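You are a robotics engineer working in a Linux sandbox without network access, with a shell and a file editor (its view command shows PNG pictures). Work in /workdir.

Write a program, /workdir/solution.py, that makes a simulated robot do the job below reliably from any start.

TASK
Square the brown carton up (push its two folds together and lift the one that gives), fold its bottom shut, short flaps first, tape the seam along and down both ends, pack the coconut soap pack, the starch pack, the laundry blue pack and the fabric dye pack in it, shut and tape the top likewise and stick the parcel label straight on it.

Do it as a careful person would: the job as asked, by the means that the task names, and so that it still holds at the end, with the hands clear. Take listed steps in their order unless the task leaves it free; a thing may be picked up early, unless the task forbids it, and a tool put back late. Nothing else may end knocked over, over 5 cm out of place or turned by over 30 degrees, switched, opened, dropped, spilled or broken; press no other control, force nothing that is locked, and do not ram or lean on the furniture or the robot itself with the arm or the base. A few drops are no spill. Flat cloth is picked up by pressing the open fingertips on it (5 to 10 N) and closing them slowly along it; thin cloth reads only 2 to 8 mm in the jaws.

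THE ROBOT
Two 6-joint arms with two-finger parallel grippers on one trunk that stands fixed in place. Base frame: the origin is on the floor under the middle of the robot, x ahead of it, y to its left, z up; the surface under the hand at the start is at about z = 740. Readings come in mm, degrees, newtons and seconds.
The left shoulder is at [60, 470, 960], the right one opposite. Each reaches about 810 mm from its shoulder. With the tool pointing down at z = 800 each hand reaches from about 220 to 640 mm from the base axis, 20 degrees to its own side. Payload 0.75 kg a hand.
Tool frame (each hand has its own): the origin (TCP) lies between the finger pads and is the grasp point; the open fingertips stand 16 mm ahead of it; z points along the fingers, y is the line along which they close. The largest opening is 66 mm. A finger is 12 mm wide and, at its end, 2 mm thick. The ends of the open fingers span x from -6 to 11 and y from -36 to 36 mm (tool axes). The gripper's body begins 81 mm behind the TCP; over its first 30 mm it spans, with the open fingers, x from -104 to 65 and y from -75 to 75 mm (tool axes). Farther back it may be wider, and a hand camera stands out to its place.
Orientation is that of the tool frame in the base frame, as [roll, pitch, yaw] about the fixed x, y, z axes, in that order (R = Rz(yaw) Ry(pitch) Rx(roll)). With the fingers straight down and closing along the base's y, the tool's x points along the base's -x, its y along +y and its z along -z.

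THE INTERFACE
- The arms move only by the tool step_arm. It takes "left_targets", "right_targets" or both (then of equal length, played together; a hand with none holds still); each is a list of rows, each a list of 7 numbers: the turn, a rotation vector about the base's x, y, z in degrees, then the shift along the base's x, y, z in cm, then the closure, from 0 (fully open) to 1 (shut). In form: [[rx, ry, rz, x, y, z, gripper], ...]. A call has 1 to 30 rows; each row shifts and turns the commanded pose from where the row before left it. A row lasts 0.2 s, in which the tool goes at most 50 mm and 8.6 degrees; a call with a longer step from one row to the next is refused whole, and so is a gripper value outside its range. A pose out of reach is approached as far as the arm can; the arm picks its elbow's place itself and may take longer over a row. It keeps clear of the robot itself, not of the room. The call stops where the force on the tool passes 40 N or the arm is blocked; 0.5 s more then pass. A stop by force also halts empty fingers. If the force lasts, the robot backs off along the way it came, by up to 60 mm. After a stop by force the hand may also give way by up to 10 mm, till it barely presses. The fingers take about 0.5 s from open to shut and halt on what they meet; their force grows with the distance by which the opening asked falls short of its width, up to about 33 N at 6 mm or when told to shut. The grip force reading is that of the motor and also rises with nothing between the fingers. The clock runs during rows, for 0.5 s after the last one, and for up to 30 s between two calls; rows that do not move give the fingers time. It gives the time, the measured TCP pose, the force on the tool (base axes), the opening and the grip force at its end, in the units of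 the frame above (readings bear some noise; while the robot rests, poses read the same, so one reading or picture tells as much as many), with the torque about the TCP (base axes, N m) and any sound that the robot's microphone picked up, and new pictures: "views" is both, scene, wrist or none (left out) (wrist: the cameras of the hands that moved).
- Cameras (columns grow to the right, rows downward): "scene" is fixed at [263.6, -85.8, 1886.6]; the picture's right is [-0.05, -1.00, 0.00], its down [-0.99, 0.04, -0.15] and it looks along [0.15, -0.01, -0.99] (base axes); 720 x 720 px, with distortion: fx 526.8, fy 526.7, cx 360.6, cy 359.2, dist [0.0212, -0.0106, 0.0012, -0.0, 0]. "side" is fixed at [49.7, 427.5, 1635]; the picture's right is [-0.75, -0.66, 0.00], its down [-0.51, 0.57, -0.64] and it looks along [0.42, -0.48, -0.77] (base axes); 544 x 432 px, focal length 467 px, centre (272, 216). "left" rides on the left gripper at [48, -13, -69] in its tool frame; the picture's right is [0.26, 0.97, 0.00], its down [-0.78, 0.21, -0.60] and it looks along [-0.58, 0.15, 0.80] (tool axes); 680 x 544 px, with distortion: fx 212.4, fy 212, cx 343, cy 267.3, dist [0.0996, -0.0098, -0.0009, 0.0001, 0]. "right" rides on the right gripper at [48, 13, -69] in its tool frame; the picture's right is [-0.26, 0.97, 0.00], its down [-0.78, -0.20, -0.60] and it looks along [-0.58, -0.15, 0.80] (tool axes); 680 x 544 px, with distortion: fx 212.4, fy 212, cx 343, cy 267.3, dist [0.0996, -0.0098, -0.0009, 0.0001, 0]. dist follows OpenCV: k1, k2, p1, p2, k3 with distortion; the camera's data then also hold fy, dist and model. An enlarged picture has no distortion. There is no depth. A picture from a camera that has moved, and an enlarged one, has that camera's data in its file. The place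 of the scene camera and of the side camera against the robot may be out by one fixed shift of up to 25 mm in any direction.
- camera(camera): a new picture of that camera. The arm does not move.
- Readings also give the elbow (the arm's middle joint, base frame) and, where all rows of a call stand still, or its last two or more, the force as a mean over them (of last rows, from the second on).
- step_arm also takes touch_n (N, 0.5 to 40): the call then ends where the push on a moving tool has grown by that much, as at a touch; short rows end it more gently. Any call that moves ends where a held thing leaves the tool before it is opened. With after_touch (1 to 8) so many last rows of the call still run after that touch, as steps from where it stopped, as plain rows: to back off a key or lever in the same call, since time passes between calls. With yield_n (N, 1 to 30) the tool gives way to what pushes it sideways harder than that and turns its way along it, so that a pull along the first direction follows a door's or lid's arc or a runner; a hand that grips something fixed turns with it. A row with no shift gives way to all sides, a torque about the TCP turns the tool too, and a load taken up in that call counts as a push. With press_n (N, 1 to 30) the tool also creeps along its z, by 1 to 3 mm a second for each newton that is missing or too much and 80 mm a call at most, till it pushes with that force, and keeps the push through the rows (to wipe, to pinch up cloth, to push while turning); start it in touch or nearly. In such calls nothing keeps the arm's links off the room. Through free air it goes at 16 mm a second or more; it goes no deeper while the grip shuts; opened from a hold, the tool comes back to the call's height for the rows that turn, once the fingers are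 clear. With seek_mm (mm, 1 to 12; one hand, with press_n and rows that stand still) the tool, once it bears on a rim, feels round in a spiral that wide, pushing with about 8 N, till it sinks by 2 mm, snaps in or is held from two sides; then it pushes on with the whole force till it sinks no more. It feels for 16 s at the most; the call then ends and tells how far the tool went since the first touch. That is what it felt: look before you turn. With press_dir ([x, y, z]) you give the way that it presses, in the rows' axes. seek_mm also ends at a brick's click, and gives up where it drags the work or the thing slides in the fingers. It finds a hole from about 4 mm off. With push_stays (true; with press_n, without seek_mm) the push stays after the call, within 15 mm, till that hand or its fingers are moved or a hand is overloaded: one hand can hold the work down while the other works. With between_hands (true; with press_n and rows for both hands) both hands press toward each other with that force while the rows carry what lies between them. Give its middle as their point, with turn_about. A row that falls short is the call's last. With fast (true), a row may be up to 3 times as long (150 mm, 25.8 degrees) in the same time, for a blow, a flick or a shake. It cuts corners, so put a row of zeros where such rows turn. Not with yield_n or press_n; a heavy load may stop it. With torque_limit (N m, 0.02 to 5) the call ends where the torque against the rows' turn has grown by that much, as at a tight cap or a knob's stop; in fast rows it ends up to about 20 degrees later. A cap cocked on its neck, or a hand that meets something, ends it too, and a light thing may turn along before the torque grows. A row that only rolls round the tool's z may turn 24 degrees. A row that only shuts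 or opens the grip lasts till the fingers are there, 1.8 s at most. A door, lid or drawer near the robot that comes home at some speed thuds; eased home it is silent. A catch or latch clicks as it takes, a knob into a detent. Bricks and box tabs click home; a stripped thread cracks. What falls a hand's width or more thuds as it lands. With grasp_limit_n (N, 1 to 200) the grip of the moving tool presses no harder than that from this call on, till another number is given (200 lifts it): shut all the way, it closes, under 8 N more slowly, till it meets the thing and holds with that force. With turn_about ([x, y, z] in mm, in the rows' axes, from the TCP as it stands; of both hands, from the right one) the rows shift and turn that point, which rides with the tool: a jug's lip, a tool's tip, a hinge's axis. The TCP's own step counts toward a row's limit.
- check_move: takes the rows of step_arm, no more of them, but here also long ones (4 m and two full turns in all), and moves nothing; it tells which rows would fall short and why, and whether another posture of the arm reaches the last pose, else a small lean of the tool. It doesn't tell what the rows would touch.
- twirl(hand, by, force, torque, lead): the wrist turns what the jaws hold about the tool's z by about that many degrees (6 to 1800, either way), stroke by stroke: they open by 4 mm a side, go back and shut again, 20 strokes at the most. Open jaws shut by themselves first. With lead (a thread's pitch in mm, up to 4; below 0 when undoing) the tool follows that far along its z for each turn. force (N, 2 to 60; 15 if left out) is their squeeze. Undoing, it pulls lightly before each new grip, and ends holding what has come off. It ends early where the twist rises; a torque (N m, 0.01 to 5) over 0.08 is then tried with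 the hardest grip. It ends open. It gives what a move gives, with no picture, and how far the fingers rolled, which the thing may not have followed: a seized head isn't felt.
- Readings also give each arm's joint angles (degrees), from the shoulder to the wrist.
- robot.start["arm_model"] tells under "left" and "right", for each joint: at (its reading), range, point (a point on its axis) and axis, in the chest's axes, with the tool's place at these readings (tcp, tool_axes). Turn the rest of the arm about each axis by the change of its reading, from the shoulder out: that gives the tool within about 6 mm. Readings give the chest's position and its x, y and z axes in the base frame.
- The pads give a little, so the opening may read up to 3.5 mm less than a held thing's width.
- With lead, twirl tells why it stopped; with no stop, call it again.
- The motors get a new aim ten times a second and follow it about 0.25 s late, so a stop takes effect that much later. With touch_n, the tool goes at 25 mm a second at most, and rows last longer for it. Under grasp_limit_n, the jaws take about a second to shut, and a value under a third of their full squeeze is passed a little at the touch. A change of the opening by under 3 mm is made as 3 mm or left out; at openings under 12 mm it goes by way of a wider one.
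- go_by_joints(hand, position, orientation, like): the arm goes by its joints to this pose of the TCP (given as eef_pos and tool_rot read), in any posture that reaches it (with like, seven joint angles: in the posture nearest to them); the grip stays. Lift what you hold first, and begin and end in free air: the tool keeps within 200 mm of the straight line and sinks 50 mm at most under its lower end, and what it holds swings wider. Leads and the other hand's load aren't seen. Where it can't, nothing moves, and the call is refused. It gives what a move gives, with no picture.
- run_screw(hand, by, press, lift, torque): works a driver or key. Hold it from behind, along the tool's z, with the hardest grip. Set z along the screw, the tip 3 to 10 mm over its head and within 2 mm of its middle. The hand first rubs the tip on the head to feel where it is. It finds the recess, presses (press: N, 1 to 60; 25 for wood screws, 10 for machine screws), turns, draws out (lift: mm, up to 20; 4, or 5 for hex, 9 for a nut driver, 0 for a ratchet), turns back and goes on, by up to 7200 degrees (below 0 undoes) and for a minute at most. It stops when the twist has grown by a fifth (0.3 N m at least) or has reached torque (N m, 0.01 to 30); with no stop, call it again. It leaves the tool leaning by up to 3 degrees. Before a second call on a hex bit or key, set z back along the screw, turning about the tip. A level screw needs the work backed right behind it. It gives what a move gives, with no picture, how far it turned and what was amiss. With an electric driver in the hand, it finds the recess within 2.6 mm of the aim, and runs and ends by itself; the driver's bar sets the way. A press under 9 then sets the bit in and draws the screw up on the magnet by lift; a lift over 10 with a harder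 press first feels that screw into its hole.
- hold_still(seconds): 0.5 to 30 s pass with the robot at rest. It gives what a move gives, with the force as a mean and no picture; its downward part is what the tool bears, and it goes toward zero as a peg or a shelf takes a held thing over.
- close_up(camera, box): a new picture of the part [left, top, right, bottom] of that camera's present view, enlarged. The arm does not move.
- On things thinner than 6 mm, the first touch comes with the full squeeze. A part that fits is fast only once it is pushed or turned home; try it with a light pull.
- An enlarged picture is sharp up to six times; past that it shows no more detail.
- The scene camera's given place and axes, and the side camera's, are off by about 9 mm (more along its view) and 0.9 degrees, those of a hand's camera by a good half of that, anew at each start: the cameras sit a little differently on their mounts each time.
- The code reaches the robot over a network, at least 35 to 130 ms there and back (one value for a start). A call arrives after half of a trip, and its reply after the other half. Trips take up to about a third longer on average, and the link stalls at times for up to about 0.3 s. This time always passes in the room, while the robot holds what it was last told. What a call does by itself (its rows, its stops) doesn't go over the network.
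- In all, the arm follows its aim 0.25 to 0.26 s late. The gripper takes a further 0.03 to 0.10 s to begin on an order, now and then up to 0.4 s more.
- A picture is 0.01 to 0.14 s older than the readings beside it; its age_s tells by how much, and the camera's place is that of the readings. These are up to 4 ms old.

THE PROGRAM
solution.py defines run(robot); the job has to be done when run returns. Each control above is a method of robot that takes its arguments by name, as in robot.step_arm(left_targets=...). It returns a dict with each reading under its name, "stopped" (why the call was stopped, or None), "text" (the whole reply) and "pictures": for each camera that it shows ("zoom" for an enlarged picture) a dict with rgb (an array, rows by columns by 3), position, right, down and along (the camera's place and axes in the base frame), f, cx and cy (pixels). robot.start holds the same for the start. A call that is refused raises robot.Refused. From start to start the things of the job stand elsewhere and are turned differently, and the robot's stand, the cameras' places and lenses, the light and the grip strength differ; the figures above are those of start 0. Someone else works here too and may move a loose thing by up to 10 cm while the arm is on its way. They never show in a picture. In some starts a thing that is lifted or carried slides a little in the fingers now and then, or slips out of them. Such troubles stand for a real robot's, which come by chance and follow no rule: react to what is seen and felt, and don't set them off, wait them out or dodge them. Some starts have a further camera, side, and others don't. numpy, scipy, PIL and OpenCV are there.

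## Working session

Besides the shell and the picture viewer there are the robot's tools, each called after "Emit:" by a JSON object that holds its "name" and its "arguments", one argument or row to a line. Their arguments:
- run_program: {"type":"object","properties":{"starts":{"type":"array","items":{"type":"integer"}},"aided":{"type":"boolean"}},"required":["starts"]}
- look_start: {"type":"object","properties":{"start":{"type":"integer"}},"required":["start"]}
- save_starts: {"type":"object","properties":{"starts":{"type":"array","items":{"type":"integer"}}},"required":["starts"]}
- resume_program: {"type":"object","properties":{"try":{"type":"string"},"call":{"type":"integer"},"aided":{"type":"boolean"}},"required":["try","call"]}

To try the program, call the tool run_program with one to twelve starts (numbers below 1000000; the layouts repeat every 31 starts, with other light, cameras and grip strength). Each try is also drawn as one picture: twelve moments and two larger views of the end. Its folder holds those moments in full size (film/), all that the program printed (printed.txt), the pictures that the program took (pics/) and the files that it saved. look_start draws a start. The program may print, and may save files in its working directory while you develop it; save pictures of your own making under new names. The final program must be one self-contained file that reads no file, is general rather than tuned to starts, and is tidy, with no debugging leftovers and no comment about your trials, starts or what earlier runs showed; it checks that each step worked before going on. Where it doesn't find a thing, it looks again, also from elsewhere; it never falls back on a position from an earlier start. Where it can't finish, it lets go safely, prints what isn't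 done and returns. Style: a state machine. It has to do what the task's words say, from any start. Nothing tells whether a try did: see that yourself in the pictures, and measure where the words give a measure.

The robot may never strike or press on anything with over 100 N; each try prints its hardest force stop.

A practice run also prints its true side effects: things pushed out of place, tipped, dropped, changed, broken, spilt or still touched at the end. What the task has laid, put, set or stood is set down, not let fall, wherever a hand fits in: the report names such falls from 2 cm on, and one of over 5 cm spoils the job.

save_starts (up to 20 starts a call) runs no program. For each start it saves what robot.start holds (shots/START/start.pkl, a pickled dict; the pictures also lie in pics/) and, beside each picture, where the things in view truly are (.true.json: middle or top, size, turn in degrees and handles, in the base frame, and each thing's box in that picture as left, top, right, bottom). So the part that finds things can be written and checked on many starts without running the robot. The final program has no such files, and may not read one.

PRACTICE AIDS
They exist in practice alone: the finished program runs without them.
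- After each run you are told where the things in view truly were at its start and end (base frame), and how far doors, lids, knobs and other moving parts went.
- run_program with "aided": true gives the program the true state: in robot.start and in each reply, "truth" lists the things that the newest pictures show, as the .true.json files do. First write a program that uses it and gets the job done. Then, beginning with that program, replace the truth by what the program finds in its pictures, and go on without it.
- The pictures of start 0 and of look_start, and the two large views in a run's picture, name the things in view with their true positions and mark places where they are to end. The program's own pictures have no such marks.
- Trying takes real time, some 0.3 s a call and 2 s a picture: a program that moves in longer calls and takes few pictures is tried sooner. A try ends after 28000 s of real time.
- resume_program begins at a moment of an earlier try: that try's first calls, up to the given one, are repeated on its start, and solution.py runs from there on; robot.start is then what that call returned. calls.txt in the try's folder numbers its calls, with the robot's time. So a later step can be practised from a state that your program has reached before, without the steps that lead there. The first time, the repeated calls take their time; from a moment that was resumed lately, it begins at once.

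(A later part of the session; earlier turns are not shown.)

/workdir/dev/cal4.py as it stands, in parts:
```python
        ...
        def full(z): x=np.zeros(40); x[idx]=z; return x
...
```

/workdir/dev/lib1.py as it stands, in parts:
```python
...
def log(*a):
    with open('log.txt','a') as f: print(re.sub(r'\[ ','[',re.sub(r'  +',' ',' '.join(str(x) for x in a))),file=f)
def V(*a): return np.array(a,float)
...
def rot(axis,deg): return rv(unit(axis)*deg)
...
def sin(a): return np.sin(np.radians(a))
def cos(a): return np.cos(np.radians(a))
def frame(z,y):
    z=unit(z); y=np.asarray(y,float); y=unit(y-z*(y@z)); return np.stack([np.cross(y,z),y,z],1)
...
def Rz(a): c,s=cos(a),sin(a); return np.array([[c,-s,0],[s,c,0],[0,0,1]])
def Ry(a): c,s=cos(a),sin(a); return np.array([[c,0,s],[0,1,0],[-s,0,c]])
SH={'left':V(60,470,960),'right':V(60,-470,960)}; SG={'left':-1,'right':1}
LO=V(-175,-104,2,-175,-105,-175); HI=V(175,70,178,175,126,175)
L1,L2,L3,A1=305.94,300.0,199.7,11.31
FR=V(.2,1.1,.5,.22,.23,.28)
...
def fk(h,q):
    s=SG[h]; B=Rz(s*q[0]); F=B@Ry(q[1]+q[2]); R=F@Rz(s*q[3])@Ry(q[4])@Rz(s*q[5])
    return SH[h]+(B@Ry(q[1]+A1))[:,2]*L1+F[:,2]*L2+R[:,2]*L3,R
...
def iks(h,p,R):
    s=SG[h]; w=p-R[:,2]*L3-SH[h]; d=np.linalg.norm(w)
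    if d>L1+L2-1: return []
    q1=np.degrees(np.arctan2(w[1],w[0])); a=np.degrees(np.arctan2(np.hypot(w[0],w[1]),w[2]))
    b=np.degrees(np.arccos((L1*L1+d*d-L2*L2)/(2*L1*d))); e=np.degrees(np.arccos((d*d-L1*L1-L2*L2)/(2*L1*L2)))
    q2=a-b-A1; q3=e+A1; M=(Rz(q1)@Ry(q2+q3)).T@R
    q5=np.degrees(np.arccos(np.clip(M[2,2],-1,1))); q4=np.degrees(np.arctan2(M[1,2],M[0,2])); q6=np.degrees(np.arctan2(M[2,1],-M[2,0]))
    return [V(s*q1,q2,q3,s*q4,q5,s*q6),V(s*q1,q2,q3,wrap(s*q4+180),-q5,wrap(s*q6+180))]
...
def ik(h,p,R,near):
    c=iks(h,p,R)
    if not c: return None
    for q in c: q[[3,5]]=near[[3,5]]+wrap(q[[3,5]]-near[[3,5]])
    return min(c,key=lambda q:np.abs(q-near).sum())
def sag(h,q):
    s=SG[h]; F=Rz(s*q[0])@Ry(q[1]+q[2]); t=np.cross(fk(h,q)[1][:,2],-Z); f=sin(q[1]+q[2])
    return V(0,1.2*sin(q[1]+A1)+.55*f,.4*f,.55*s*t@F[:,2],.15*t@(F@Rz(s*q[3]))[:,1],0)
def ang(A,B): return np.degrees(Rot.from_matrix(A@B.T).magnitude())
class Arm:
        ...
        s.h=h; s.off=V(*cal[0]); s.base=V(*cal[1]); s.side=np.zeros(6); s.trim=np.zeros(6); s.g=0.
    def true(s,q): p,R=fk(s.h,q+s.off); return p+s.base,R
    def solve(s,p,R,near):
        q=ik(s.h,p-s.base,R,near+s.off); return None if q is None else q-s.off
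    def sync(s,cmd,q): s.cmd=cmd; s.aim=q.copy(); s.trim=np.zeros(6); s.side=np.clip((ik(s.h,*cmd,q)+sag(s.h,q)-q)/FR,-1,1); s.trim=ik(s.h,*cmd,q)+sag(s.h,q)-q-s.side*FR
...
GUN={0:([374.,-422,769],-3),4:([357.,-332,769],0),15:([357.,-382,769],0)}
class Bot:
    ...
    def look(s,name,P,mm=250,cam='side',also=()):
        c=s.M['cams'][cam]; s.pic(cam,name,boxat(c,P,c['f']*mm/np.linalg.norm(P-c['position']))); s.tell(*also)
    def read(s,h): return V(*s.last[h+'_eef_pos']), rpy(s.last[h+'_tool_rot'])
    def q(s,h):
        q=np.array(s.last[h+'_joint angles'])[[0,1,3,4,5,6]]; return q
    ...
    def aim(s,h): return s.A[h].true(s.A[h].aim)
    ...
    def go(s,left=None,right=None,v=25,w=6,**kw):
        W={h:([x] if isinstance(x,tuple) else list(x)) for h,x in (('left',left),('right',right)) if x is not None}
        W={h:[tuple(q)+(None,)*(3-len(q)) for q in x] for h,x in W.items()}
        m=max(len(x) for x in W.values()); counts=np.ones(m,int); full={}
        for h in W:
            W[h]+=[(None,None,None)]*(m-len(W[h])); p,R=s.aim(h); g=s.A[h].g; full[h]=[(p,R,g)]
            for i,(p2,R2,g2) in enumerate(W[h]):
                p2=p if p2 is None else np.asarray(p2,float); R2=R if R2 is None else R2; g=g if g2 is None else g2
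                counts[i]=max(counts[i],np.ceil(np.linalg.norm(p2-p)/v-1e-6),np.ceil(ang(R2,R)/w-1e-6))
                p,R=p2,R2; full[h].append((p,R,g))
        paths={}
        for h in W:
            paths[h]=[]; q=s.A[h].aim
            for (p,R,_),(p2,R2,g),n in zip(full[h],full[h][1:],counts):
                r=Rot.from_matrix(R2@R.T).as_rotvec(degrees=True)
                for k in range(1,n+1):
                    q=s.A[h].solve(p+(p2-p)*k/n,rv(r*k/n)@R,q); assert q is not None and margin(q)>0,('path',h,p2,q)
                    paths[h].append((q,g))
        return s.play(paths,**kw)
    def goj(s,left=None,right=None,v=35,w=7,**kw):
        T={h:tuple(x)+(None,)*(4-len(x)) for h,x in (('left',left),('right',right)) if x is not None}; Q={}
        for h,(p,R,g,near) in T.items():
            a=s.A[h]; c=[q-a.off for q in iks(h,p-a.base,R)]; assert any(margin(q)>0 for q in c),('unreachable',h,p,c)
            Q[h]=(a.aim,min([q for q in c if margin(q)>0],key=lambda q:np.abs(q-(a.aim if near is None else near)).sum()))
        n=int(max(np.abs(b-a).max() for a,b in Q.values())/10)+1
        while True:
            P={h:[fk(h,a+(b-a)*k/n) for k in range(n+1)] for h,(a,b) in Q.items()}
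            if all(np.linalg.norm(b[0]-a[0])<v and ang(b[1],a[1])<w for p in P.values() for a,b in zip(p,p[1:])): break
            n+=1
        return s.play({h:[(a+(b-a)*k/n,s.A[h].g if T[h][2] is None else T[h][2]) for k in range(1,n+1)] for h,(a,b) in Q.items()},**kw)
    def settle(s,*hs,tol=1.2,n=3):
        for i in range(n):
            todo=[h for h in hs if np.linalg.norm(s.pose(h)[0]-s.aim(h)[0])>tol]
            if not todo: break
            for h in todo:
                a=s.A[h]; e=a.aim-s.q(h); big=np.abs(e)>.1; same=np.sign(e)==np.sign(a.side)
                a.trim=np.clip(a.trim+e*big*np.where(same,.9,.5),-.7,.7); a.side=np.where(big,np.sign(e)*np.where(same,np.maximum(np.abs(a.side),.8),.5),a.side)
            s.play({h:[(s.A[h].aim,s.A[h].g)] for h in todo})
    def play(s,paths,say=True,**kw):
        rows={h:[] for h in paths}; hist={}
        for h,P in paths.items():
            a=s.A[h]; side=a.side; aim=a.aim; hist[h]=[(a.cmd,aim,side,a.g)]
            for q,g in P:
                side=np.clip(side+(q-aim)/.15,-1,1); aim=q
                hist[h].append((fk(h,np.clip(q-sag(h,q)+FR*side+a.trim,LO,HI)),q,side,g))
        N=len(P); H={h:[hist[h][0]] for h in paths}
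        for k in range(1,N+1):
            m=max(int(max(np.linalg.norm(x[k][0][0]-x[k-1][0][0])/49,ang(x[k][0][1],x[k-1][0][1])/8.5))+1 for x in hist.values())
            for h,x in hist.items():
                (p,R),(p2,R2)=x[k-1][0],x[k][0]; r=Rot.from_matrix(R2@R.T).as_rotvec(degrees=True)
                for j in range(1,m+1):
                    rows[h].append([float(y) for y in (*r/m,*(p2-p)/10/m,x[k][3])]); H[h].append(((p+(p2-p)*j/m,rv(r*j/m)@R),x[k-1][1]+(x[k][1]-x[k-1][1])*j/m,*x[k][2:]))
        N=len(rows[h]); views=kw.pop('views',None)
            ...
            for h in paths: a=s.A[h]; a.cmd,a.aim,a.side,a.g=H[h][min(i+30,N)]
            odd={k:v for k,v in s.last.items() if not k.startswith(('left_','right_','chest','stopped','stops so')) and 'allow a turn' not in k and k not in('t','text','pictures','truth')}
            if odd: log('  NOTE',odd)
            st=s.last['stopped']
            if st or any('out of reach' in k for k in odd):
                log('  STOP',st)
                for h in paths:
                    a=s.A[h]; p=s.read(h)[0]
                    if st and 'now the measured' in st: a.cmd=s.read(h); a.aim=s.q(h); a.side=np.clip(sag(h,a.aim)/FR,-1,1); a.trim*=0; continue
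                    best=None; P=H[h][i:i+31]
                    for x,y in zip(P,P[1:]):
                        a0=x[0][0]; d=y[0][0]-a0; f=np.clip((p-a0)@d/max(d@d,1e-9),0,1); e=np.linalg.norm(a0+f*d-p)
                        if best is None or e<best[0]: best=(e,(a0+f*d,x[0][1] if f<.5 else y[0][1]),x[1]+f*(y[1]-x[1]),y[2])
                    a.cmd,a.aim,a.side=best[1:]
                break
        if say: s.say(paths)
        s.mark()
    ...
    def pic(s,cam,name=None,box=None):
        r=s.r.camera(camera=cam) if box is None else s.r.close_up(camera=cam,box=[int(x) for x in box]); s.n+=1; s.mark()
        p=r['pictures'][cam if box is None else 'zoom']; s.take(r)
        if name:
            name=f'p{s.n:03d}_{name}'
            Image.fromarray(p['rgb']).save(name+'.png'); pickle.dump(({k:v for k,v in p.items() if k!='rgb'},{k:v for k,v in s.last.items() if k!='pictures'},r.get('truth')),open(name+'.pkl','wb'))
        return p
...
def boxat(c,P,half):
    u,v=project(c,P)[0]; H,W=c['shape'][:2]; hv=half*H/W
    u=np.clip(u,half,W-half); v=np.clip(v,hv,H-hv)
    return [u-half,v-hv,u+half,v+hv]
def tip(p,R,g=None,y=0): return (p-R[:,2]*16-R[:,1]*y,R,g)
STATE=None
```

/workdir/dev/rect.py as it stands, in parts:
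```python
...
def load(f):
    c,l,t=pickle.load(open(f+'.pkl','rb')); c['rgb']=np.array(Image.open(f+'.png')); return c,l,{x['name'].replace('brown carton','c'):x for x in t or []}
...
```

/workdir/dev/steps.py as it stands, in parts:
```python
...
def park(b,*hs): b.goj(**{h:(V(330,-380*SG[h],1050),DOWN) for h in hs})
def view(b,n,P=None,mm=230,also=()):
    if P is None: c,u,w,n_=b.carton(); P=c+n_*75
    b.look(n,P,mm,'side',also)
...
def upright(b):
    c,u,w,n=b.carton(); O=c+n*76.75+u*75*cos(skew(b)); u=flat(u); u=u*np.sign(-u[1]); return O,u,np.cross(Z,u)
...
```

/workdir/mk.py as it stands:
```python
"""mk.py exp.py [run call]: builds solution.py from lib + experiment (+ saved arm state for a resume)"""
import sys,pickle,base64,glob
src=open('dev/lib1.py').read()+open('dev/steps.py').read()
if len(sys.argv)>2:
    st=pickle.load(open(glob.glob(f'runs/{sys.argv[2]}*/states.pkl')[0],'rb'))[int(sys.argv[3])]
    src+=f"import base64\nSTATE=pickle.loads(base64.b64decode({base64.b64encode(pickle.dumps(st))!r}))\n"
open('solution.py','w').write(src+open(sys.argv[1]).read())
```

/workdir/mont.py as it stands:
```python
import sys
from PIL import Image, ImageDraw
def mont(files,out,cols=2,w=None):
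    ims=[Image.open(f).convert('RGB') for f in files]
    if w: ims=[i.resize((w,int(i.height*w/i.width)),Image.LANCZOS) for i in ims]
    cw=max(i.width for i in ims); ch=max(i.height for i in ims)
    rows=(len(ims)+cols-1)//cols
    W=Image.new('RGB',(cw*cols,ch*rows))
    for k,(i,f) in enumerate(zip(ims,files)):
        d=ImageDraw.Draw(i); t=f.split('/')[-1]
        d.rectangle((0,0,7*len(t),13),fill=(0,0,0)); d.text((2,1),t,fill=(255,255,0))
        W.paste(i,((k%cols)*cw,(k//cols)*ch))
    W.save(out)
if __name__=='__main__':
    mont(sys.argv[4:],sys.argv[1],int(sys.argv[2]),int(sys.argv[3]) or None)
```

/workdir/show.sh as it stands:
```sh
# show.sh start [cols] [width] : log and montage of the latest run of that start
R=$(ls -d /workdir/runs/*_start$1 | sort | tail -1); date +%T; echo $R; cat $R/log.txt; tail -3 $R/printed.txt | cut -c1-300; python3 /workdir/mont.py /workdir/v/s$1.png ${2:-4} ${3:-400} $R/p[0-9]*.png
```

```bash
cd /workdir; sh show.sh 15 4 400
```

```text
18:18:46
/workdir/runs/029_start15
#115 t198 l p[361 -105 935] e[-1 -4 14] er1.6 F[0 0 11] g0.0
#115 t198 r p[406 -125 931] e[2 3 10] er0.9 F[2 -2 14] g0.0
 TRUTH backB=90 backT=3 backW=92 frontB=90 frontT=-2 leftB=90 leftW=88 rightB=90 rightW=88 ('c', [311, -99, 866], -100.0, 90)
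after 5
 TRUTH backB=52 backT=2 backW=93 frontB=52 frontT=-0 leftB=90 leftW=87 rightB=90 rightW=87 ('c', [309, -98, 866], -100.0, 90)
#120 t207 l p[362 -103 935] e[-1 -2 13] er1.6 F[4 -4 13] g0.0
#120 t207 r p[407 -127 931] e[3 1 9] er1.0 F[4 -3 14] g0.0
 TRUTH backB=90 backT=3 backW=93 frontB=90 frontT=-2 leftB=90 leftW=87 rightB=90 rightW=87 ('c', [312, -98, 866], -100.0, 90)
after 30
 TRUTH backB=53 backT=1 backW=92 frontB=53 frontT=0 leftB=89 leftW=88 rightB=89 rightW=88 ('c', [310, -98, 866], -100.0, 90)
#125 t242 l p[361 -104 935] e[-1 -3 14] er1.9 F[6 -6 14] g0.0
#125 t242 r p[408 -128 931] e[3 0 10] er1.4 F[1 -3 13] g0.0
 TRUTH backB=90 backT=2 backW=92 frontB=90 frontT=-1 leftB=90 leftW=88 rightB=90 rightW=88 ('c', [312, -98, 866], -100.0, 90)
after 60
 TRUTH backB=53 backT=1 backW=92 frontB=53 frontT=0 leftB=89 leftW=88 rightB=89 rightW=88 ('c', [309, -97, 866], -100.0, 90)
#131 t308 l p[362 -104 935] e[-1 -3 14] er1.8 F[1 -1 11] g0.0
#131 t308 r p[409 -127 932] e[5 0 11] er1.3 F[4 -3 15] g0.0
 TRUTH backB=90 backT=2 backW=92 frontB=90 frontT=-1 leftB=90 leftW=88 rightB=90 rightW=88 ('c', [312, -98, 866], -100.0, 90)
after 120
 TRUTH backB=53 backT=1 backW=93 frontB=53 frontT=0 leftB=90 leftW=87 rightB=90 rightW=87 ('c', [310, -97, 866], -100.0, 90)
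 TRUTH backB=53 backT=1 backW=93 frontB=53 frontT=0 leftB=90 leftW=87 rightB=90 rightW=87 ('c', [310, -97, 866], -100.0, 90)Traceback (most recent call last):
  File "/workdir/mont.py", line 15, in <module>
    mont(sys.argv[4:],sys.argv[1],int(sys.argv[2]),int(sys.argv[3]) or None)
    ~~~~^^^^^^^^^^^^^^^^^^^^^^^^^^^^^^^^^^^^^^^^^^^^^^^^^^^^^^^^^^^^^^^^^^^^
  File "/workdir/mont.py", line 4, in mont
    ims=[Image.open(f).convert('RGB') for f in files]
         ~~~~~~~~~~^^^
    fp = builtins.open(filename, "rb")
FileNotFoundError: [Errno 2] No such file or directory: '/workdir/runs/029_start15/p[0-9]*.png'
```

```bash
cd /workdir; tail -1 runs/029_start15/calls.txt; ls runs/00[5-9]* runs/01[0-3]*_start0 | grep -v pkl | tr '\n' ' '; ls v | tr '\n' ' '
```

```text
140 462.2 s camera
runs/005_start0: calls.txt film film.png h0.png h1.png h2.png pics printed.txt solution.py  runs/006_start0: calls.txt film film.png log.txt pics printed.txt s0.png s010.png s030.png s060.png s090.png s1.png s110.png s2.png solution.py t0.png t1.png  runs/007_start0: calls.txt film film.png log.txt pics printed.txt solution.py  runs/007_start31: calls.txt film film.png log.txt pics printed.txt solution.py  runs/008_start0: calls.txt film film.png left00.png left01.png left02.png left03.png left04.png left05.png left06.png left07.png left08.png left09.png left10.png left11.png left12.png left13.png left14.png left15.png log.txt pics printed.txt right00.png right01.png right02.png right03.png right04.png right05.png right06.png right07.png right08.png right09.png right10.png right11.png right12.png right13.png right14.png right15.png scene.png solution.py zoom.png  runs/008_start15: calls.txt film film.png left00.png left01.png left02.png left03.png left04.png left05.png left06.png left07.png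 left08.png left09.png left10.png left11.png left12.png left13.png left14.png left15.png log.txt pics printed.txt right00.png right01.png right02.png right03.png right04.png right05.png right06.png right07.png right08.png right09.png right10.png right11.png right12.png right13.png right14.png right15.png scene.png solution.py zoom.png  runs/008_start4: calls.txt film film.png left00.png left01.png left02.png left03.png left04.png left05.png left06.png left07.png left08.png left09.png left10.png left11.png left12.png left13.png left14.png left15.png log.txt pics printed.txt right00.png right01.png right02.png right03.png right04.png right05.png right06.png right07.png right08.png right09.png right10.png right11.png right12.png right13.png right14.png right15.png scene.png solution.py zoom.png  runs/009_start0: calls.txt film film.png log.txt p013_a.png p015_b.png p017_s010.png p019_s030.png p021_s060.png p023_s090.png p025_s110.png p027_t0.png p029_t1.png pics printed.txt solution.py  runs/010_start0: calls.txt film film.png log.txt p009_g0.png p011_g1.png p012_w1.png p015_g2.png p018_g3.png p019_w3.png p022_g4.png p024_h030.png p026_h060.png p028_h100.png p030_h140.png p031_w4.png p033_up.png pics printed.txt solution.py  runs/011_start0: calls.txt film film.png log.txt p008_g0.png p011_r0.png p017_g1.png p020_r1.png p026_g2.png p031_g4.png p033_h030.png p035_h060.png p037_h110.png p039_up.png p041_cut.png p043_cut.png p045_cut.png p047_off.png pics printed.txt solution.py  runs/012_start0: calls.txt film film.png log.txt p010_b.png p012_z10.png p014_z17.png p016_z24.png p018_z31.png pics printed.txt solution.py  runs/013_start0: calls.txt film film.png log.txt p014_open.png p032_wedge.png p050_wedge.png pics printed.txt solution.py a.png all0.png all1.png all2.png b.png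 cal.pkl fleft00.png fleft01.png fleft02.png fleft03.png fleft04.png fleft05.png fleft06.png fleft07.png fleft08.png fleft09.png fleft10.png fleft11.png fleft12.png fleft13.png fleft14.png fleft15.png fright00.png fright01.png fright02.png fright03.png fright04.png fright05.png fright06.png fright07.png fright08.png fright09.png fright10.png fright11.png fright12.png fright13.png fright14.png fright15.png h0.png h1.png h2.png r008_start0.png r008_start15.png r008_start4.png s0.png s15.png s4.png 
```

```bash
cd /workdir; R=runs/011_start0; python3 mont.py v/a.png 3 520 $R/p026_g2.png $R/p031_g4.png $R/p037_h110.png $R/p043_cut.png runs/010_start0/p012_w1.png runs/010_start0/p031_w4.png; cat $R/log.txt | tail -22 | cut -c1-150
```

```text
#27 t51 l p[421 26 865] e[1 -1 1] er0.1 F[-8 10 2] T[19 15 -12] g0.0 q[45 38 75 23 51 33]
#27 t51 r p[483 -301 1050] e[0 -1 -8] er1.0 F[1 1 -11] T[-8 -2 -3] g21.8 q[9 -5 119 73 35 89]
#28 t54 l p[420 24 763] e[0 -2 7] er0.4 F[-8 9 10] T[22 22 -13] g0.0 q[45 48 77 29 39 25]
#29 t56 r p[483 -303 948] e[0 -2 -4] er1.4 F[1 1 6] T[-6 30 -13] g21.8 q[9 7 128 106 36 51]
#30 t58 r p[488 -303 947] e[5 -2 11] er2.3 F[3 1 15] T[-3 32 -11] g21.8 q[8 8 128 111 37 46]
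 TRUTH backT=0 backW=178 frontB=0 frontT=0 leftB=0 leftT=0 leftW=2 ('c', [410, -64, 742], -99.0, 0) ('gun', [492, -321, 904], 171.0, 88)
#32 t60 r p[466 -281 947] e[4 -2 12] er1.9 F[11 0 3] T[40 3 17] g21.8 q[13 5 132 118 35 42]
 TRUTH backT=0 backW=178 frontB=0 frontT=0 leftB=0 leftT=0 leftW=2 ('c', [410, -64, 742], -99.0, 0) ('gun', [469, -300, 905], -178.0, 88)
#34 t61 r p[444 -259 947] e[3 -1 12] er2.2 F[10 -1 4] T[42 14 23] g21.8 q[18 3 136 126 33 36]
 TRUTH backT=0 backW=178 frontB=0 frontT=0 leftB=0 leftT=0 leftW=2 ('c', [410, -64, 742], -99.0, 0) ('gun', [447, -278, 904], 174.0, 88)
#36 t63 r p[409 -223 947] e[3 0 12] er2.1 F[8 1 5] T[40 7 20] g21.8 q[28 0 139 143 29 26]
 TRUTH backT=0 backW=178 frontB=0 frontT=0 leftB=0 leftT=0 leftW=2 ('c', [410, -64, 742], -99.0, 0) ('gun', [412, -242, 904], 173.0, 88)
#38 t65 r p[391 -211 960] e[-1 -3 -7] er1.2 F[2 -2 -12] T[30 -9 10] g21.8 q[33 -4 139 141 21 30]
 TRUTH backT=0 backW=178 frontB=0 frontT=0 leftB=0 leftT=0 leftW=2 ('c', [410, -64, 742], -99.0, 0) ('gun', [393, -232, 918], -155.0, 86)
#40 t68 r p[431 -249 937] e[-1 0 -7] er0.9 F[-10 -1 -2] T[-14 -1 -19] g21.8 q[16 6 134 110 40 65]
 TRUTH backT=0 backW=178 frontB=0 frontT=0 leftB=0 leftT=0 leftW=2 ('c', [410, -64, 742], -99.0, 0) ('gun', [423, -260, 892], 146.0, 86)
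#42 t70 r p[463 -282 896] e[-1 -1 -7] er0.7 F[-11 1 0] T[-26 -12 -21] g21.8 q[4 21 126 102 58 78]
 TRUTH backT=0 backW=178 frontB=0 frontT=0 leftB=0 leftT=0 leftW=2 ('c', [410, -64, 742], -99.0, 0) ('gun', [444, -281, 853], 141.0, 87)
#44 t72 r p[486 -301 872] e[6 -3 9] er1.8 F[-6 -3 14] T[-5 35 5] g21.8 q[-1 32 119 101 69 88]
 TRUTH backT=0 backW=178 frontB=0 frontT=0 leftB=0 leftT=0 leftW=2 ('c', [410, -64, 742], -99.0, 0) ('gun', [460, -291, 835], 141.0, 87)
#46 t77 r p[416 -237 996] e[-1 -2 -8] er1.0 F[6 1 -9] T[26 1 12] g21.8 q[19 -5 132 96 35 85]
 TRUTH backB=0 backW=178 frontB=0 frontT=0 leftB=0 leftT=0 leftW=2 ('c', [411, -65, 742], -99.0, 0) ('gun', [408, -248, 951], 151.0, 85)
```

View /workdir/v/a.png

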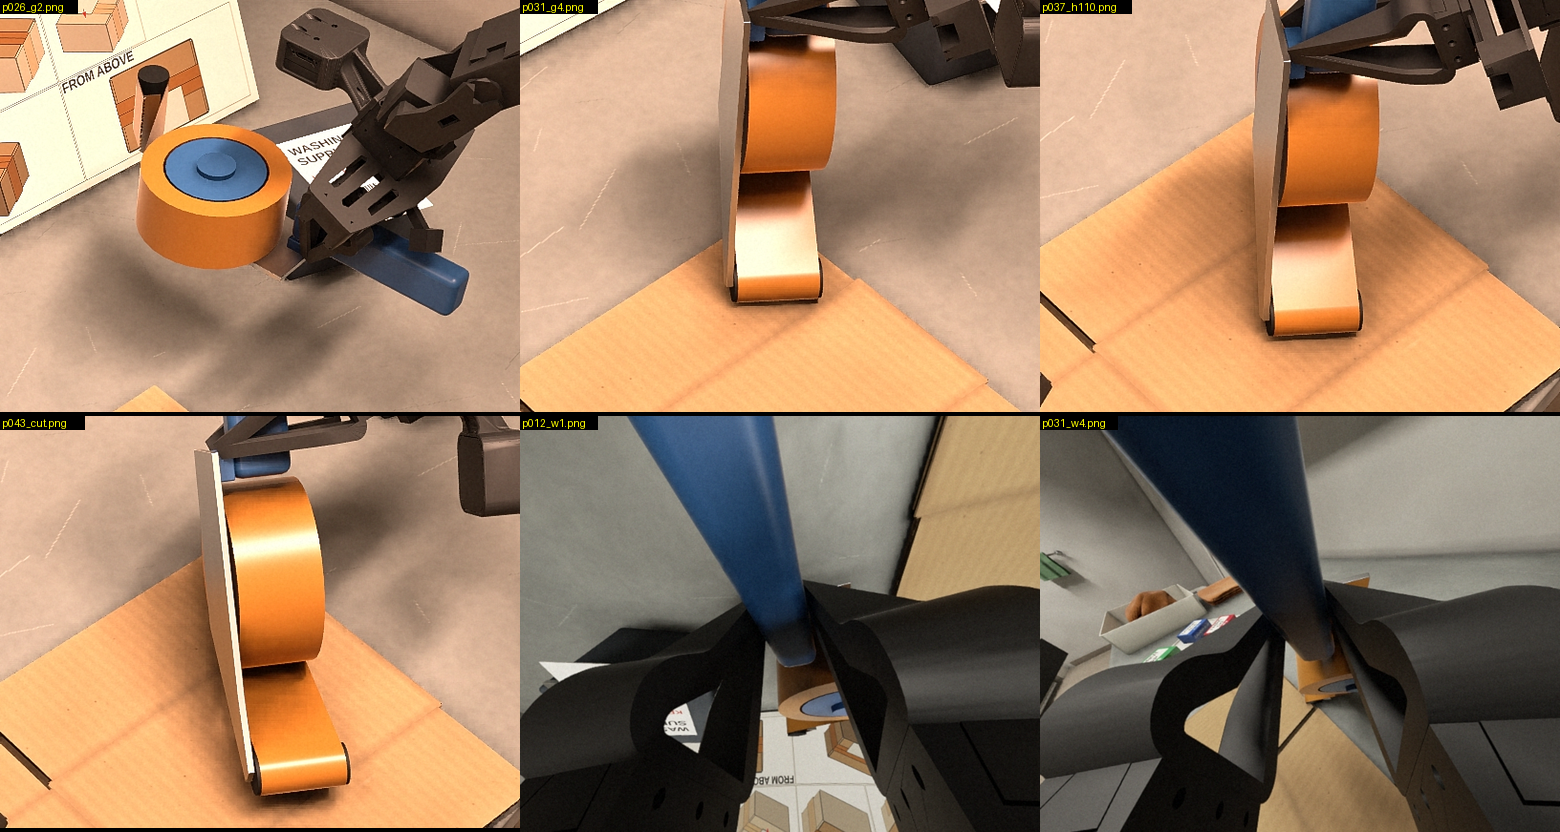

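```bash
cd /workdir; R=runs/011_start0; python3 mont.py v/a.png 3 520 $R/p039_up.png $R/p045_cut.png $R/p047_off.png $R/p020_r1.png $R/p011_r0.png $R/p017_g1.png; python3 - <<'EOF'
import json,glob
for f in ['shots/15/pics/000_side.true.json']+glob.glob('shots/15/pics/*.true.json'):
    try: d=json.load(open(f))
    except Exception as e: continue
    d=d if isinstance(d,list) else d.get('things',d)
    for t in d:
        if 'tape' in t['name'] or 'label' in t['name']: print(f,t)
EOF
```

```text
shots/15/pics/000_side.true.json {'name': 'parcel label', 'centre': [420.0, -522.0, 815.0], 'size': [76.0, 114.0, 0.0], 'yaw': -90.0, 'tilt': 0, 'foot_top_z': [814.0, 816.0], 'box': [158, 272, 215, 320]}
shots/15/pics/000_side.true.json {'name': 'parcel label', 'centre': [420.0, -522.0, 815.0], 'size': [76.0, 114.0, 0.0], 'yaw': -90.0, 'tilt': 0, 'foot_top_z': [814.0, 816.0], 'box': [158, 272, 215, 320]}
shots/15/pics/000_scene.true.json {'name': 'parcel label', 'centre': [420.0, -522.0, 815.0], 'size': [76.0, 114.0, 0.0], 'yaw': -90.0, 'tilt': 0, 'foot_top_z': [814.0, 816.0], 'box': [565, 263, 633, 335]}
shots/15/pics/000_right.true.json {'name': 'parcel label', 'centre': [420.0, -522.0, 815.0], 'size': [76.0, 114.0, 0.0], 'yaw': -90.0, 'tilt': 0, 'foot_top_z': [814.0, 816.0], 'box': [52, 247, 164, 310]}
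shots/15/pics/000_left.true.json {'name': 'parcel label', 'centre': [420.0, -522.0, 815.0], 'size': [76.0, 114.0, 0.0], 'yaw': -90.0, 'tilt': 0, 'foot_top_z': [814.0, 816.0]}
```

View /workdir/v/a.png

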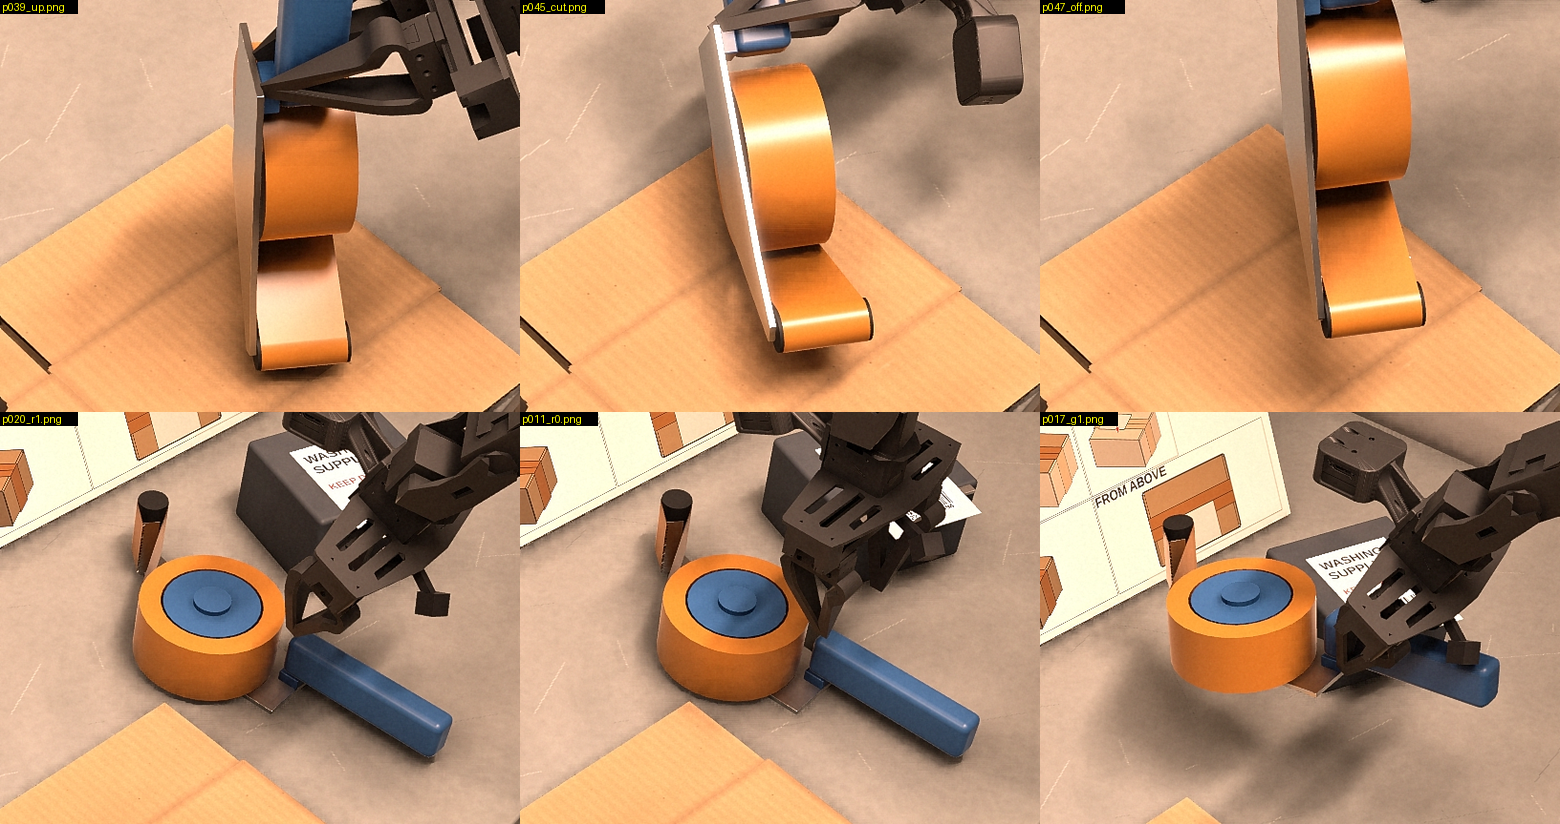

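```bash
cd /workdir; python3 - <<'EOF'
s=open('dev/lib1.py').read()
s=s.replace("def ang(A,B)","""GIVE=V(.37,.27,.14,.59,.14,2.1)
def bend(h,q,F,r):
    s=SG[h]; B=Rz(s*q[0]); A=B@Ry(q[1]+q[2]); C=A@Rz(s*q[3]); p,R=fk(h,q); P=p+R@r; wr=p-R[:,2]*L3; el=wr-A[:,2]*L2
    return GIVE*V(*[np.cross(P-o,F)@a for o,a in ((SH[h],s*Z),(SH[h],B[:,1]),(el,B[:,1]),(wr,s*A[:,2]),(wr,C[:,1]),(wr,s*R[:,2]))])/1000
def ang(A,B)""")
s=s.replace("s.g=0.\n","s.g=0.; s.pt=np.zeros(3); s.F=np.zeros(3); s.wt=0.; s.com=np.zeros(3)\n",1)
s=s.replace("def true(s,q): p,R=fk(s.h,q+s.off); return p+s.base,R","def true(s,q): p,R=fk(s.h,q+s.off); return p+s.base+R@s.pt,R")
s=s.replace("q=ik(s.h,p-s.base,R,near+s.off)","q=ik(s.h,p-s.base-R@s.pt,R,near+s.off)")
s=s.replace("iks(h,p-a.base,R)]","iks(h,p-a.base-R@a.pt,R)]")
s=s.replace("(None,)*(3-len(q)) for q in x]","(None,)*(4-len(q)) for q in x]")
s=s.replace("W[h]+=[(None,None,None)]*(m-len(W[h])); p,R=s.aim(h); g=s.A[h].g; full[h]=[(p,R,g)]","W[h]+=[(None,)*4]*(m-len(W[h])); p,R=s.aim(h); g=s.A[h].g; F=s.A[h].F; full[h]=[(p,R,g,F)]")
s=s.replace("for i,(p2,R2,g2) in enumerate(W[h]):","for i,(p2,R2,g2,F2) in enumerate(W[h]):\n                F2=F if F2 is None else F2+np.zeros(3); counts[i]=max(counts[i],np.ceil(np.linalg.norm(F2-F)/4)); F=F2")
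s=s.replace("full[h].append((p,R,g))","full[h].append((p,R,g,F))")
s=s.replace("for (p,R,_),(p2,R2,g),n in","for (p,R,_,F),(p2,R2,g,F2),n in")
s=s.replace("paths[h].append((q,g))","paths[h].append((q,g,F+(F2-F)*k/n))")
s=s.replace("for q,g in P:","for q,g,*F in P:\n                a.F=F[0] if F else a.F; ff=bend(h,q,a.F,a.pt)+bend(h,q,Z*a.wt,a.com)")
s=s.replace("q-sag(h,q)+FR*side+a.trim,LO,HI","q-sag(h,q)+FR*side+a.trim+ff,LO,HI")
s=s.replace("a.trim*=0; continue","a.trim*=0; a.F=np.zeros(3); continue")
open('dev/lib1.py','w').write(s)
EOF
cat >> dev/steps.py <<'EOF'
def hold(b,T,u,n,at=-85,t=45):
    R=frame(-Z*cos(t)+u*sin(t),-n); P=T+u*at
    b.goj(left=tip(P+Z*85,R,.15),say=False); b.go(left=tip(P+Z*45,R),v=12,say=False); b.settle('left')
    b.go(left=[tip(P+Z*25,R)+(-Z*8,),tip(P,R,.35)+(-Z*24,)],v=5)
def takegun(b):
    H,yaw=GUN[b.M['start']]; a=b.A['right']
    gx=Rz(yaw)@X; gy=np.cross(Z,gx); R=frame(-Z*cos(25)+gx*sin(25),gy); G=V(*H)+gx*55.5-Z*9
    b.goj(right=(G+Z*120,R,0.),say=False); b.go(right=(G,R),v=15,say=False); b.settle('right'); b.go(right=[(None,None,1.)]*4)
    Rin=R.T@np.stack([gx,gy,Z],1); b.M['Rin']=Rin; b.M['G']=(G,R); a.wt=4.5; a.com=Rin@V(55,10,9)
    b.go(right=(G+Z*150,R),v=12); a.pt=Rin@V(182,-38,9)
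def gunpose(b,s,p,t,F=None): return (p,rot(np.cross(Z,s),t)@np.stack([-Z,-s,-np.cross(s,Z)],1)@b.M['Rin'].T,None,F)
EOF
cat > dev/e13.py <<'EOF'
def run(robot):
    b=Bot(robot,STATE); b.pic('scene')
    try:
        O,u,n=upright(b); T=O+Z*54; b.M['seam']=(T,u,n); log(T,u*100)
        b.go(**{h:(b.aim(h)[0]+Z*30+u*SG[h]*80,None) for h in SH},say=False)
        park(b,'right'); hold(b,T,u,n); view(b,'hold',T)
        takegun(b); g=lambda a,z,t,F=None: gunpose(b,-u,T+u*a+Z*z,t,F)
        b.go(right=g(190,40,-15),v=25); b.go(right=g(140,-55,-15),v=15); b.settle('right'); b.look('g0',T+u*100,150,also=['gun'])
        b.go(right=g(125.5,-55,-15,-u*7),v=4); b.look('g1',T+u*100,150,also=['gun'])
        b.go(right=g(125.5,-5,-15,-u*7),v=6); b.pic('scene','g2',boxat(b.M['cams']['scene'],T+u*100,90))
        b.go(right=[g(113.5+12*cos(a),12*sin(a),-15+a/6,-u*7*cos(a)-Z*10*sin(a)) for a in (30,60,90)]+[g(60,12,0,-Z*10)],v=6); b.look('g3',T+u*60,150,also=['gun'])
        b.go(right=g(-20,12,0,-Z*10),v=8); b.look('g4',T+u*20,180,also=['gun']); b.pic('scene','g4',boxat(b.M['cams']['scene'],T+u*40,110))
    except AssertionError as e: log('ERR',e)
EOF
python3 mk.py dev/e13.py 029_start15 140
```

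```text
(no output)
```

Emit:
{"name": "resume_program", "arguments": {
  "try": "029_start15",
  "call": 140,
  "aided": true
}}

```text
start 15: the program ran to its end; ended at 506 s after 29 calls; force stops 0; side effects: tape gun is still touched; carton back bottom is still touched; carton front bottom is still touched; picture: runs/030_start15/film.png
truly, at the start (base frame, mm): brown carton middle [446.0, -10.0, 742.0], turned -90.0 degrees; coconut soap pack middle [427.0, 347.0, 762.0], turned -34.0 degrees; brown carton inside top [401.0, -10.0, 818.0], turned -90.0 degrees; starch pack middle [377.0, 274.0, 761.0], turned -34.0 degrees; laundry blue pack middle [533.0, 274.0, 759.0], turned -34.0 degrees; fabric dye pack middle [483.0, 202.0, 758.0], turned -34.0 degrees; parcel label middle [420.0, -522.0, 815.0], turned -90.0 degrees; brown carton back bottom flap middle [357.0, -160.0, 751.0], turned to 0.0 degrees (shut 90.0, open 0.0); brown carton back wall middle [446.0, -160.0, 751.0], turned to 178.0 degrees (shut 90.0, open 0.0); brown carton front bottom flap middle [357.0, -10.0, 742.0], turned to 0.0 degrees (shut 90.0, open 0.0); brown carton left bottom flap middle [361.0, 25.0, 748.0], turned to 0.0 degrees (shut 90.0, open 0.0); goods tray middle [455.0, 274.0, 745.0], turned -124.0 degrees; brown carton left wall middle [446.0, 25.0, 748.0], turned to 2.0 degrees (shut 90.0, open 0.0); brown carton back top flap middle [535.0, -160.0, 751.0], turned to 0.0 degrees (shut 90.0, open 0.0); brown carton front top flap middle [535.0, -10.0, 742.0], turned to 0.0 degrees (shut 90.0, open 0.0); brown carton left top flap middle [531.0, 25.0, 748.0], turned to 0.0 degrees (shut 90.0, open 0.0)
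truly, at the end (base frame, mm): brown carton middle [312.0, -95.0, 866.0], turned -99.0 degrees; coconut soap pack middle [427.0, 347.0, 762.0], turned -34.0 degrees; brown carton inside top [388.0, -107.0, 911.0], turned -99.0 degrees; starch pack middle [377.0, 274.0, 761.0], turned -34.0 degrees; laundry blue pack middle [533.0, 274.0, 759.0], turned -34.0 degrees; fabric dye pack middle [483.0, 202.0, 758.0], turned -34.0 degrees; parcel label middle [420.0, -522.0, 815.0], turned -90.0 degrees; brown carton left bottom flap middle [397.0, -37.0, 913.0], turned to 90.6 degrees (shut 90.0, open 0.0); brown carton left wall middle [405.0, 0.0, 866.0], turned to 87.5 degrees (shut 90.0, open 0.0); blue tape gun middle [389.0, -164.0, 1079.0], turned -75.0 degrees; brown carton front bottom flap middle [349.0, -101.0, 917.0], turned to 90.3 degrees (shut 90.0, open 0.0); brown carton back bottom flap middle [425.0, -119.0, 917.0], turned to 90.4 degrees (shut 90.0, open 0.0); brown carton back wall middle [462.0, -125.0, 866.0], turned to 92.5 degrees (shut 90.0, open 0.0); brown carton left top flap middle [405.0, 0.0, 781.0], turned to -0.0 degrees (shut 90.0, open 0.0); brown carton right bottom flap middle [377.0, -183.0, 913.0], turned to 90.3 degrees (shut 90.0, open 0.0); brown carton front top flap middle [312.0, -95.0, 778.0], turned to 0.3 degrees (shut 90.0, open 0.0)
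truly, parts that move: brown carton back bottom flap turns from 90 (shut) to 0 (open) degrees: 0 at the start, 0 to 90.4 on the way, 90.4 at the end; brown carton back wall turns from 90 (shut) to 0 (open) degrees: 178 at the start, 91 to 178 on the way, 92.5 at the end; brown carton front bottom flap turns from 90 (shut) to 0 (open) degrees: 0 at the start, 0 to 90.3 on the way, 90.3 at the end; brown carton left bottom flap turns from 90 (shut) to 0 (open) degrees: 0 at the start, 0 to 90.6 on the way, 90.6 at the end; brown carton left wall turns from 90 (shut) to 0 (open) degrees: 2 at the start, 2 to 89 on the way, 87.5 at the end; brown carton back top flap turns from 90 (shut) to 0 (open) degrees: 0 at the start, 0 to 3.4 on the way, 0.7 at the end; brown carton front top flap turns from 90 (shut) to 0 (open) degrees: 0 at the start, -2.4 to 0.5 on the way, 0.3 at the end; brown carton left top flap turns from 90 (shut) to 0 (open) degrees: 0 at the start, 0 to 0 on the way, -0 at the end
```

```bash
cd /workdir; sh show.sh 15 4 400
```

```text
18:32:14
/workdir/runs/030_start15
[385. -113.5 920. ] [-17.1 -98.5 0. ]
#143 t468 r p[329 -380 1053] e[-1 0 3] er0.3 F[11 5 3] g0.0
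#146 t472 l p[405 -19 933] e[3 -1 2] er1.2 F[5 -5 30] g43.1
 TRUTH backB=90 backT=3 backW=93 frontB=90 frontT=-2 leftB=90 leftW=87 rightB=90 rightW=87 ('c', [314, -98, 866], -100.0, 90)
#150 t478 r p[411 -382 760] e[-2 0 0] er0.6 F[-9 -4 10] g65.7
#151 t478 r p[411 -382 759] e[-1 0 -1] er0.4 F[-9 -2 9] g66.0
#152 t479 r p[412 -381 759] e[-1 1 -1] er0.4 F[-6 0 6] g66.0
#153 t481 r p[413 -382 759] e[0 0 -1] er0.2 F[-3 -1 6] g21.7
#154 t484 r p[413 -386 911] e[0 -4 1] er0.7 F[1 0 -14] g21.7
#155 t490 r p[356 -303 957] e[4 -2 -3] er1.1 F[-5 -3 -8] g21.7
#156 t493 r p[362 -250 864] e[1 2 -1] er0.2 F[1 -2 2] g21.7
#157 t494 r p[360 -251 862] e[-1 0 -3] er0.7 F[9 6 -6] g21.7
#158 t494 r p[360 -251 867] e[-1 0 2] er0.3 F[5 11 -4] g21.7
#159 t495 r p[361 -252 867] e[0 -1 2] er0.4 F[-7 -5 -6] g21.7
 TRUTH backB=90 backT=3 backW=93 frontB=90 frontT=-2 leftB=90 leftW=87 rightB=90 ('c', [314, -98, 866], -100.0, 90) ('gun', [354, -344, 985], 46.0, 100)
#161 t497 r p[365 -232 868] e[1 6 3] er1.5 F[-5 -12 -6] g21.7
 TRUTH backB=90 backW=93 frontB=90 frontT=-2 leftB=90 leftW=87 rightB=90 rightW=87 ('c', [314, -98, 866], -100.0, 90) ('gun', [358, -326, 985], 48.0, 99)
#163 t499 r p[364 -231 922] e[1 7 7] er1.9 F[5 0 -12] g21.7
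#165 t503 r p[378 -194 924] e[3 -22 -8] er4.3 F[-4 -16 -3] g23.9
 TRUTH backB=90 backT=3 backW=93 frontB=90 frontT=-2 leftB=90 leftW=87 rightB=90 ('c', [314, -98, 866], -100.0, 90) ('gun', [376, -250, 1069], -72.0, 97)
#167 t506 r p[396 -103 936] e[8 -9 4] er1.9 F[-2 -12 4] g22.9
 TRUTH backB=90 backT=1 backW=92 frontB=90 frontT=0 leftB=91 leftW=88 rightB=90 ('c', [312, -95, 866], -99.0, 90) ('gun', [389, -164, 1079], -75.0, 93)
```

View /workdir/v/s15.png

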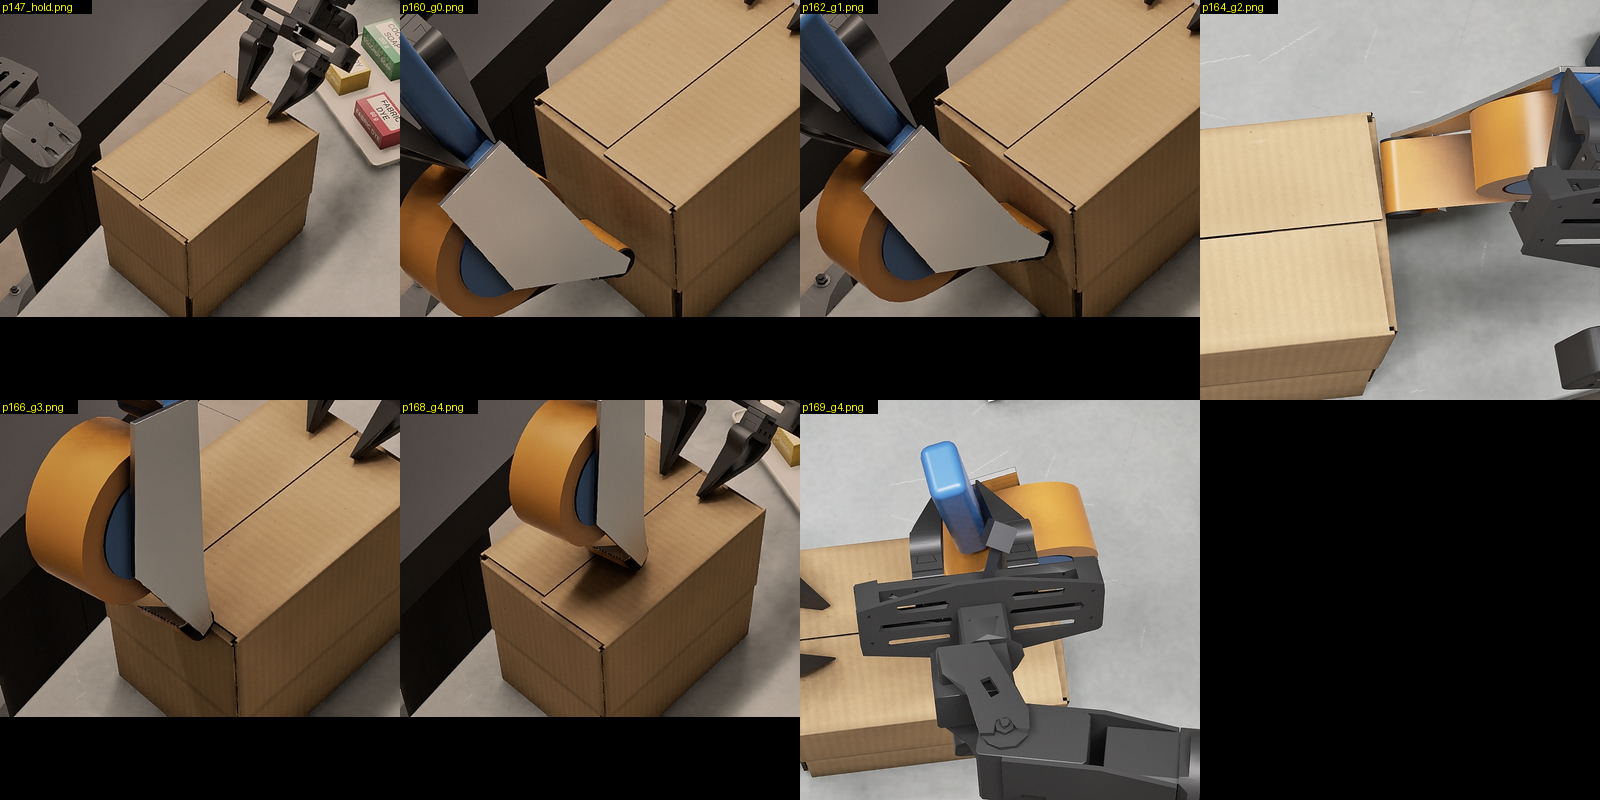

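```bash
cd /workdir; R=runs/030_start15; python3 mont.py v/a.png 2 800 $R/p166_g3.png $R/p168_g4.png; ls $R/film; python3 - <<'EOF'
import pickle
for n in ('p166_g3','p168_g4'):
    c,l,t=pickle.load(open(f'runs/030_start15/{n}.pkl','rb'))
    print([x['name'] for x in t]); print([x for x in t if 'gun' in x['name']])
print(l['text'][:1500])
EOF
```

```text
00_196s.png
01_207s.png
02_238s.png
03_303s.png
04_338s.png
05_369s.png
06_399s.png
07_430s.png
08_462s.png
09_462s.png
10_490s.png
11_506s.png
['brown carton', 'coconut soap pack', 'brown carton inside', 'starch pack', 'laundry blue pack', 'fabric dye pack', 'parcel label', 'brown carton left bottom flap', 'brown carton left wall', 'blue tape gun', 'brown carton front bottom flap', 'brown carton back bottom flap', 'brown carton back wall', 'brown carton right bottom flap', 'brown carton front top flap', 'brown carton back top flap']
[{'name': 'blue tape gun', 'centre': [376.0, -250.0, 1069.0], 'size': [307.0, 125.0, 58.0], 'yaw': -72.0, 'tilt': 97, 'foot_top_z': [903.0, 1236.0], 'handles': [[370.0, -208.0, 1154.0]]}]
['brown carton', 'coconut soap pack', 'brown carton inside', 'starch pack', 'laundry blue pack', 'fabric dye pack', 'parcel label', 'brown carton left bottom flap', 'brown carton left wall', 'blue tape gun', 'brown carton front bottom flap', 'brown carton back bottom flap', 'brown carton back wall', 'brown carton right bottom flap', 'brown carton front top flap', 'brown carton back top flap']
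[{'name': 'blue tape gun', 'centre': [389.0, -164.0, 1079.0], 'size': [307.0, 125.0, 58.0], 'yaw': -75.0, 'tilt': 93, 'foot_top_z': [915.0, 1243.0], 'handles': [[385.0, -129.0, 1167.0]]}]
t: 505.9
left_eef_pos: [400.9, -26.5, 928.5]
left_tool_rot: [-176.2, -45.4, -101.4]
left_contact_force: [-1.5, 3.6, 27.8]
left_wrist_torque: [-0.45, 0.02, 0.07]
left_grip_width: 43.1
left_gripper_force: 0.1
left_joint angles: [44.9, 35.0, 0.0, 75.0, 47.8, 48.6, 99.1]
left_elbow: [217.2, 313.9, 1171.1]
right_eef_pos: [396.9, -143.2, 1112.6]
right_tool_rot: [173.1, -63.4, -3.1]
right_contact_force: [-2.2, -11.5, 4.1]
right_wrist_torque: [-0.09, 0.01, 0.31]
right_grip_width: 22.9
right_gripper_force: 32.9
right_joint angles: [65.9, 7.6, 0.0, 91.6, -65.1, 74.1, -90.9]
right_elbow: [99.9, -380.0, 1249.0]
right joints allow a turn about the tool's z of: [260.0, -80.0]
chest position: [-0.2, 0.1, 960.0]
chest axes: [[1.0, 0.0, 0.0005], [0.0, 1.0, 0.0], [-0.0005, 0.0, 1.0]]
```

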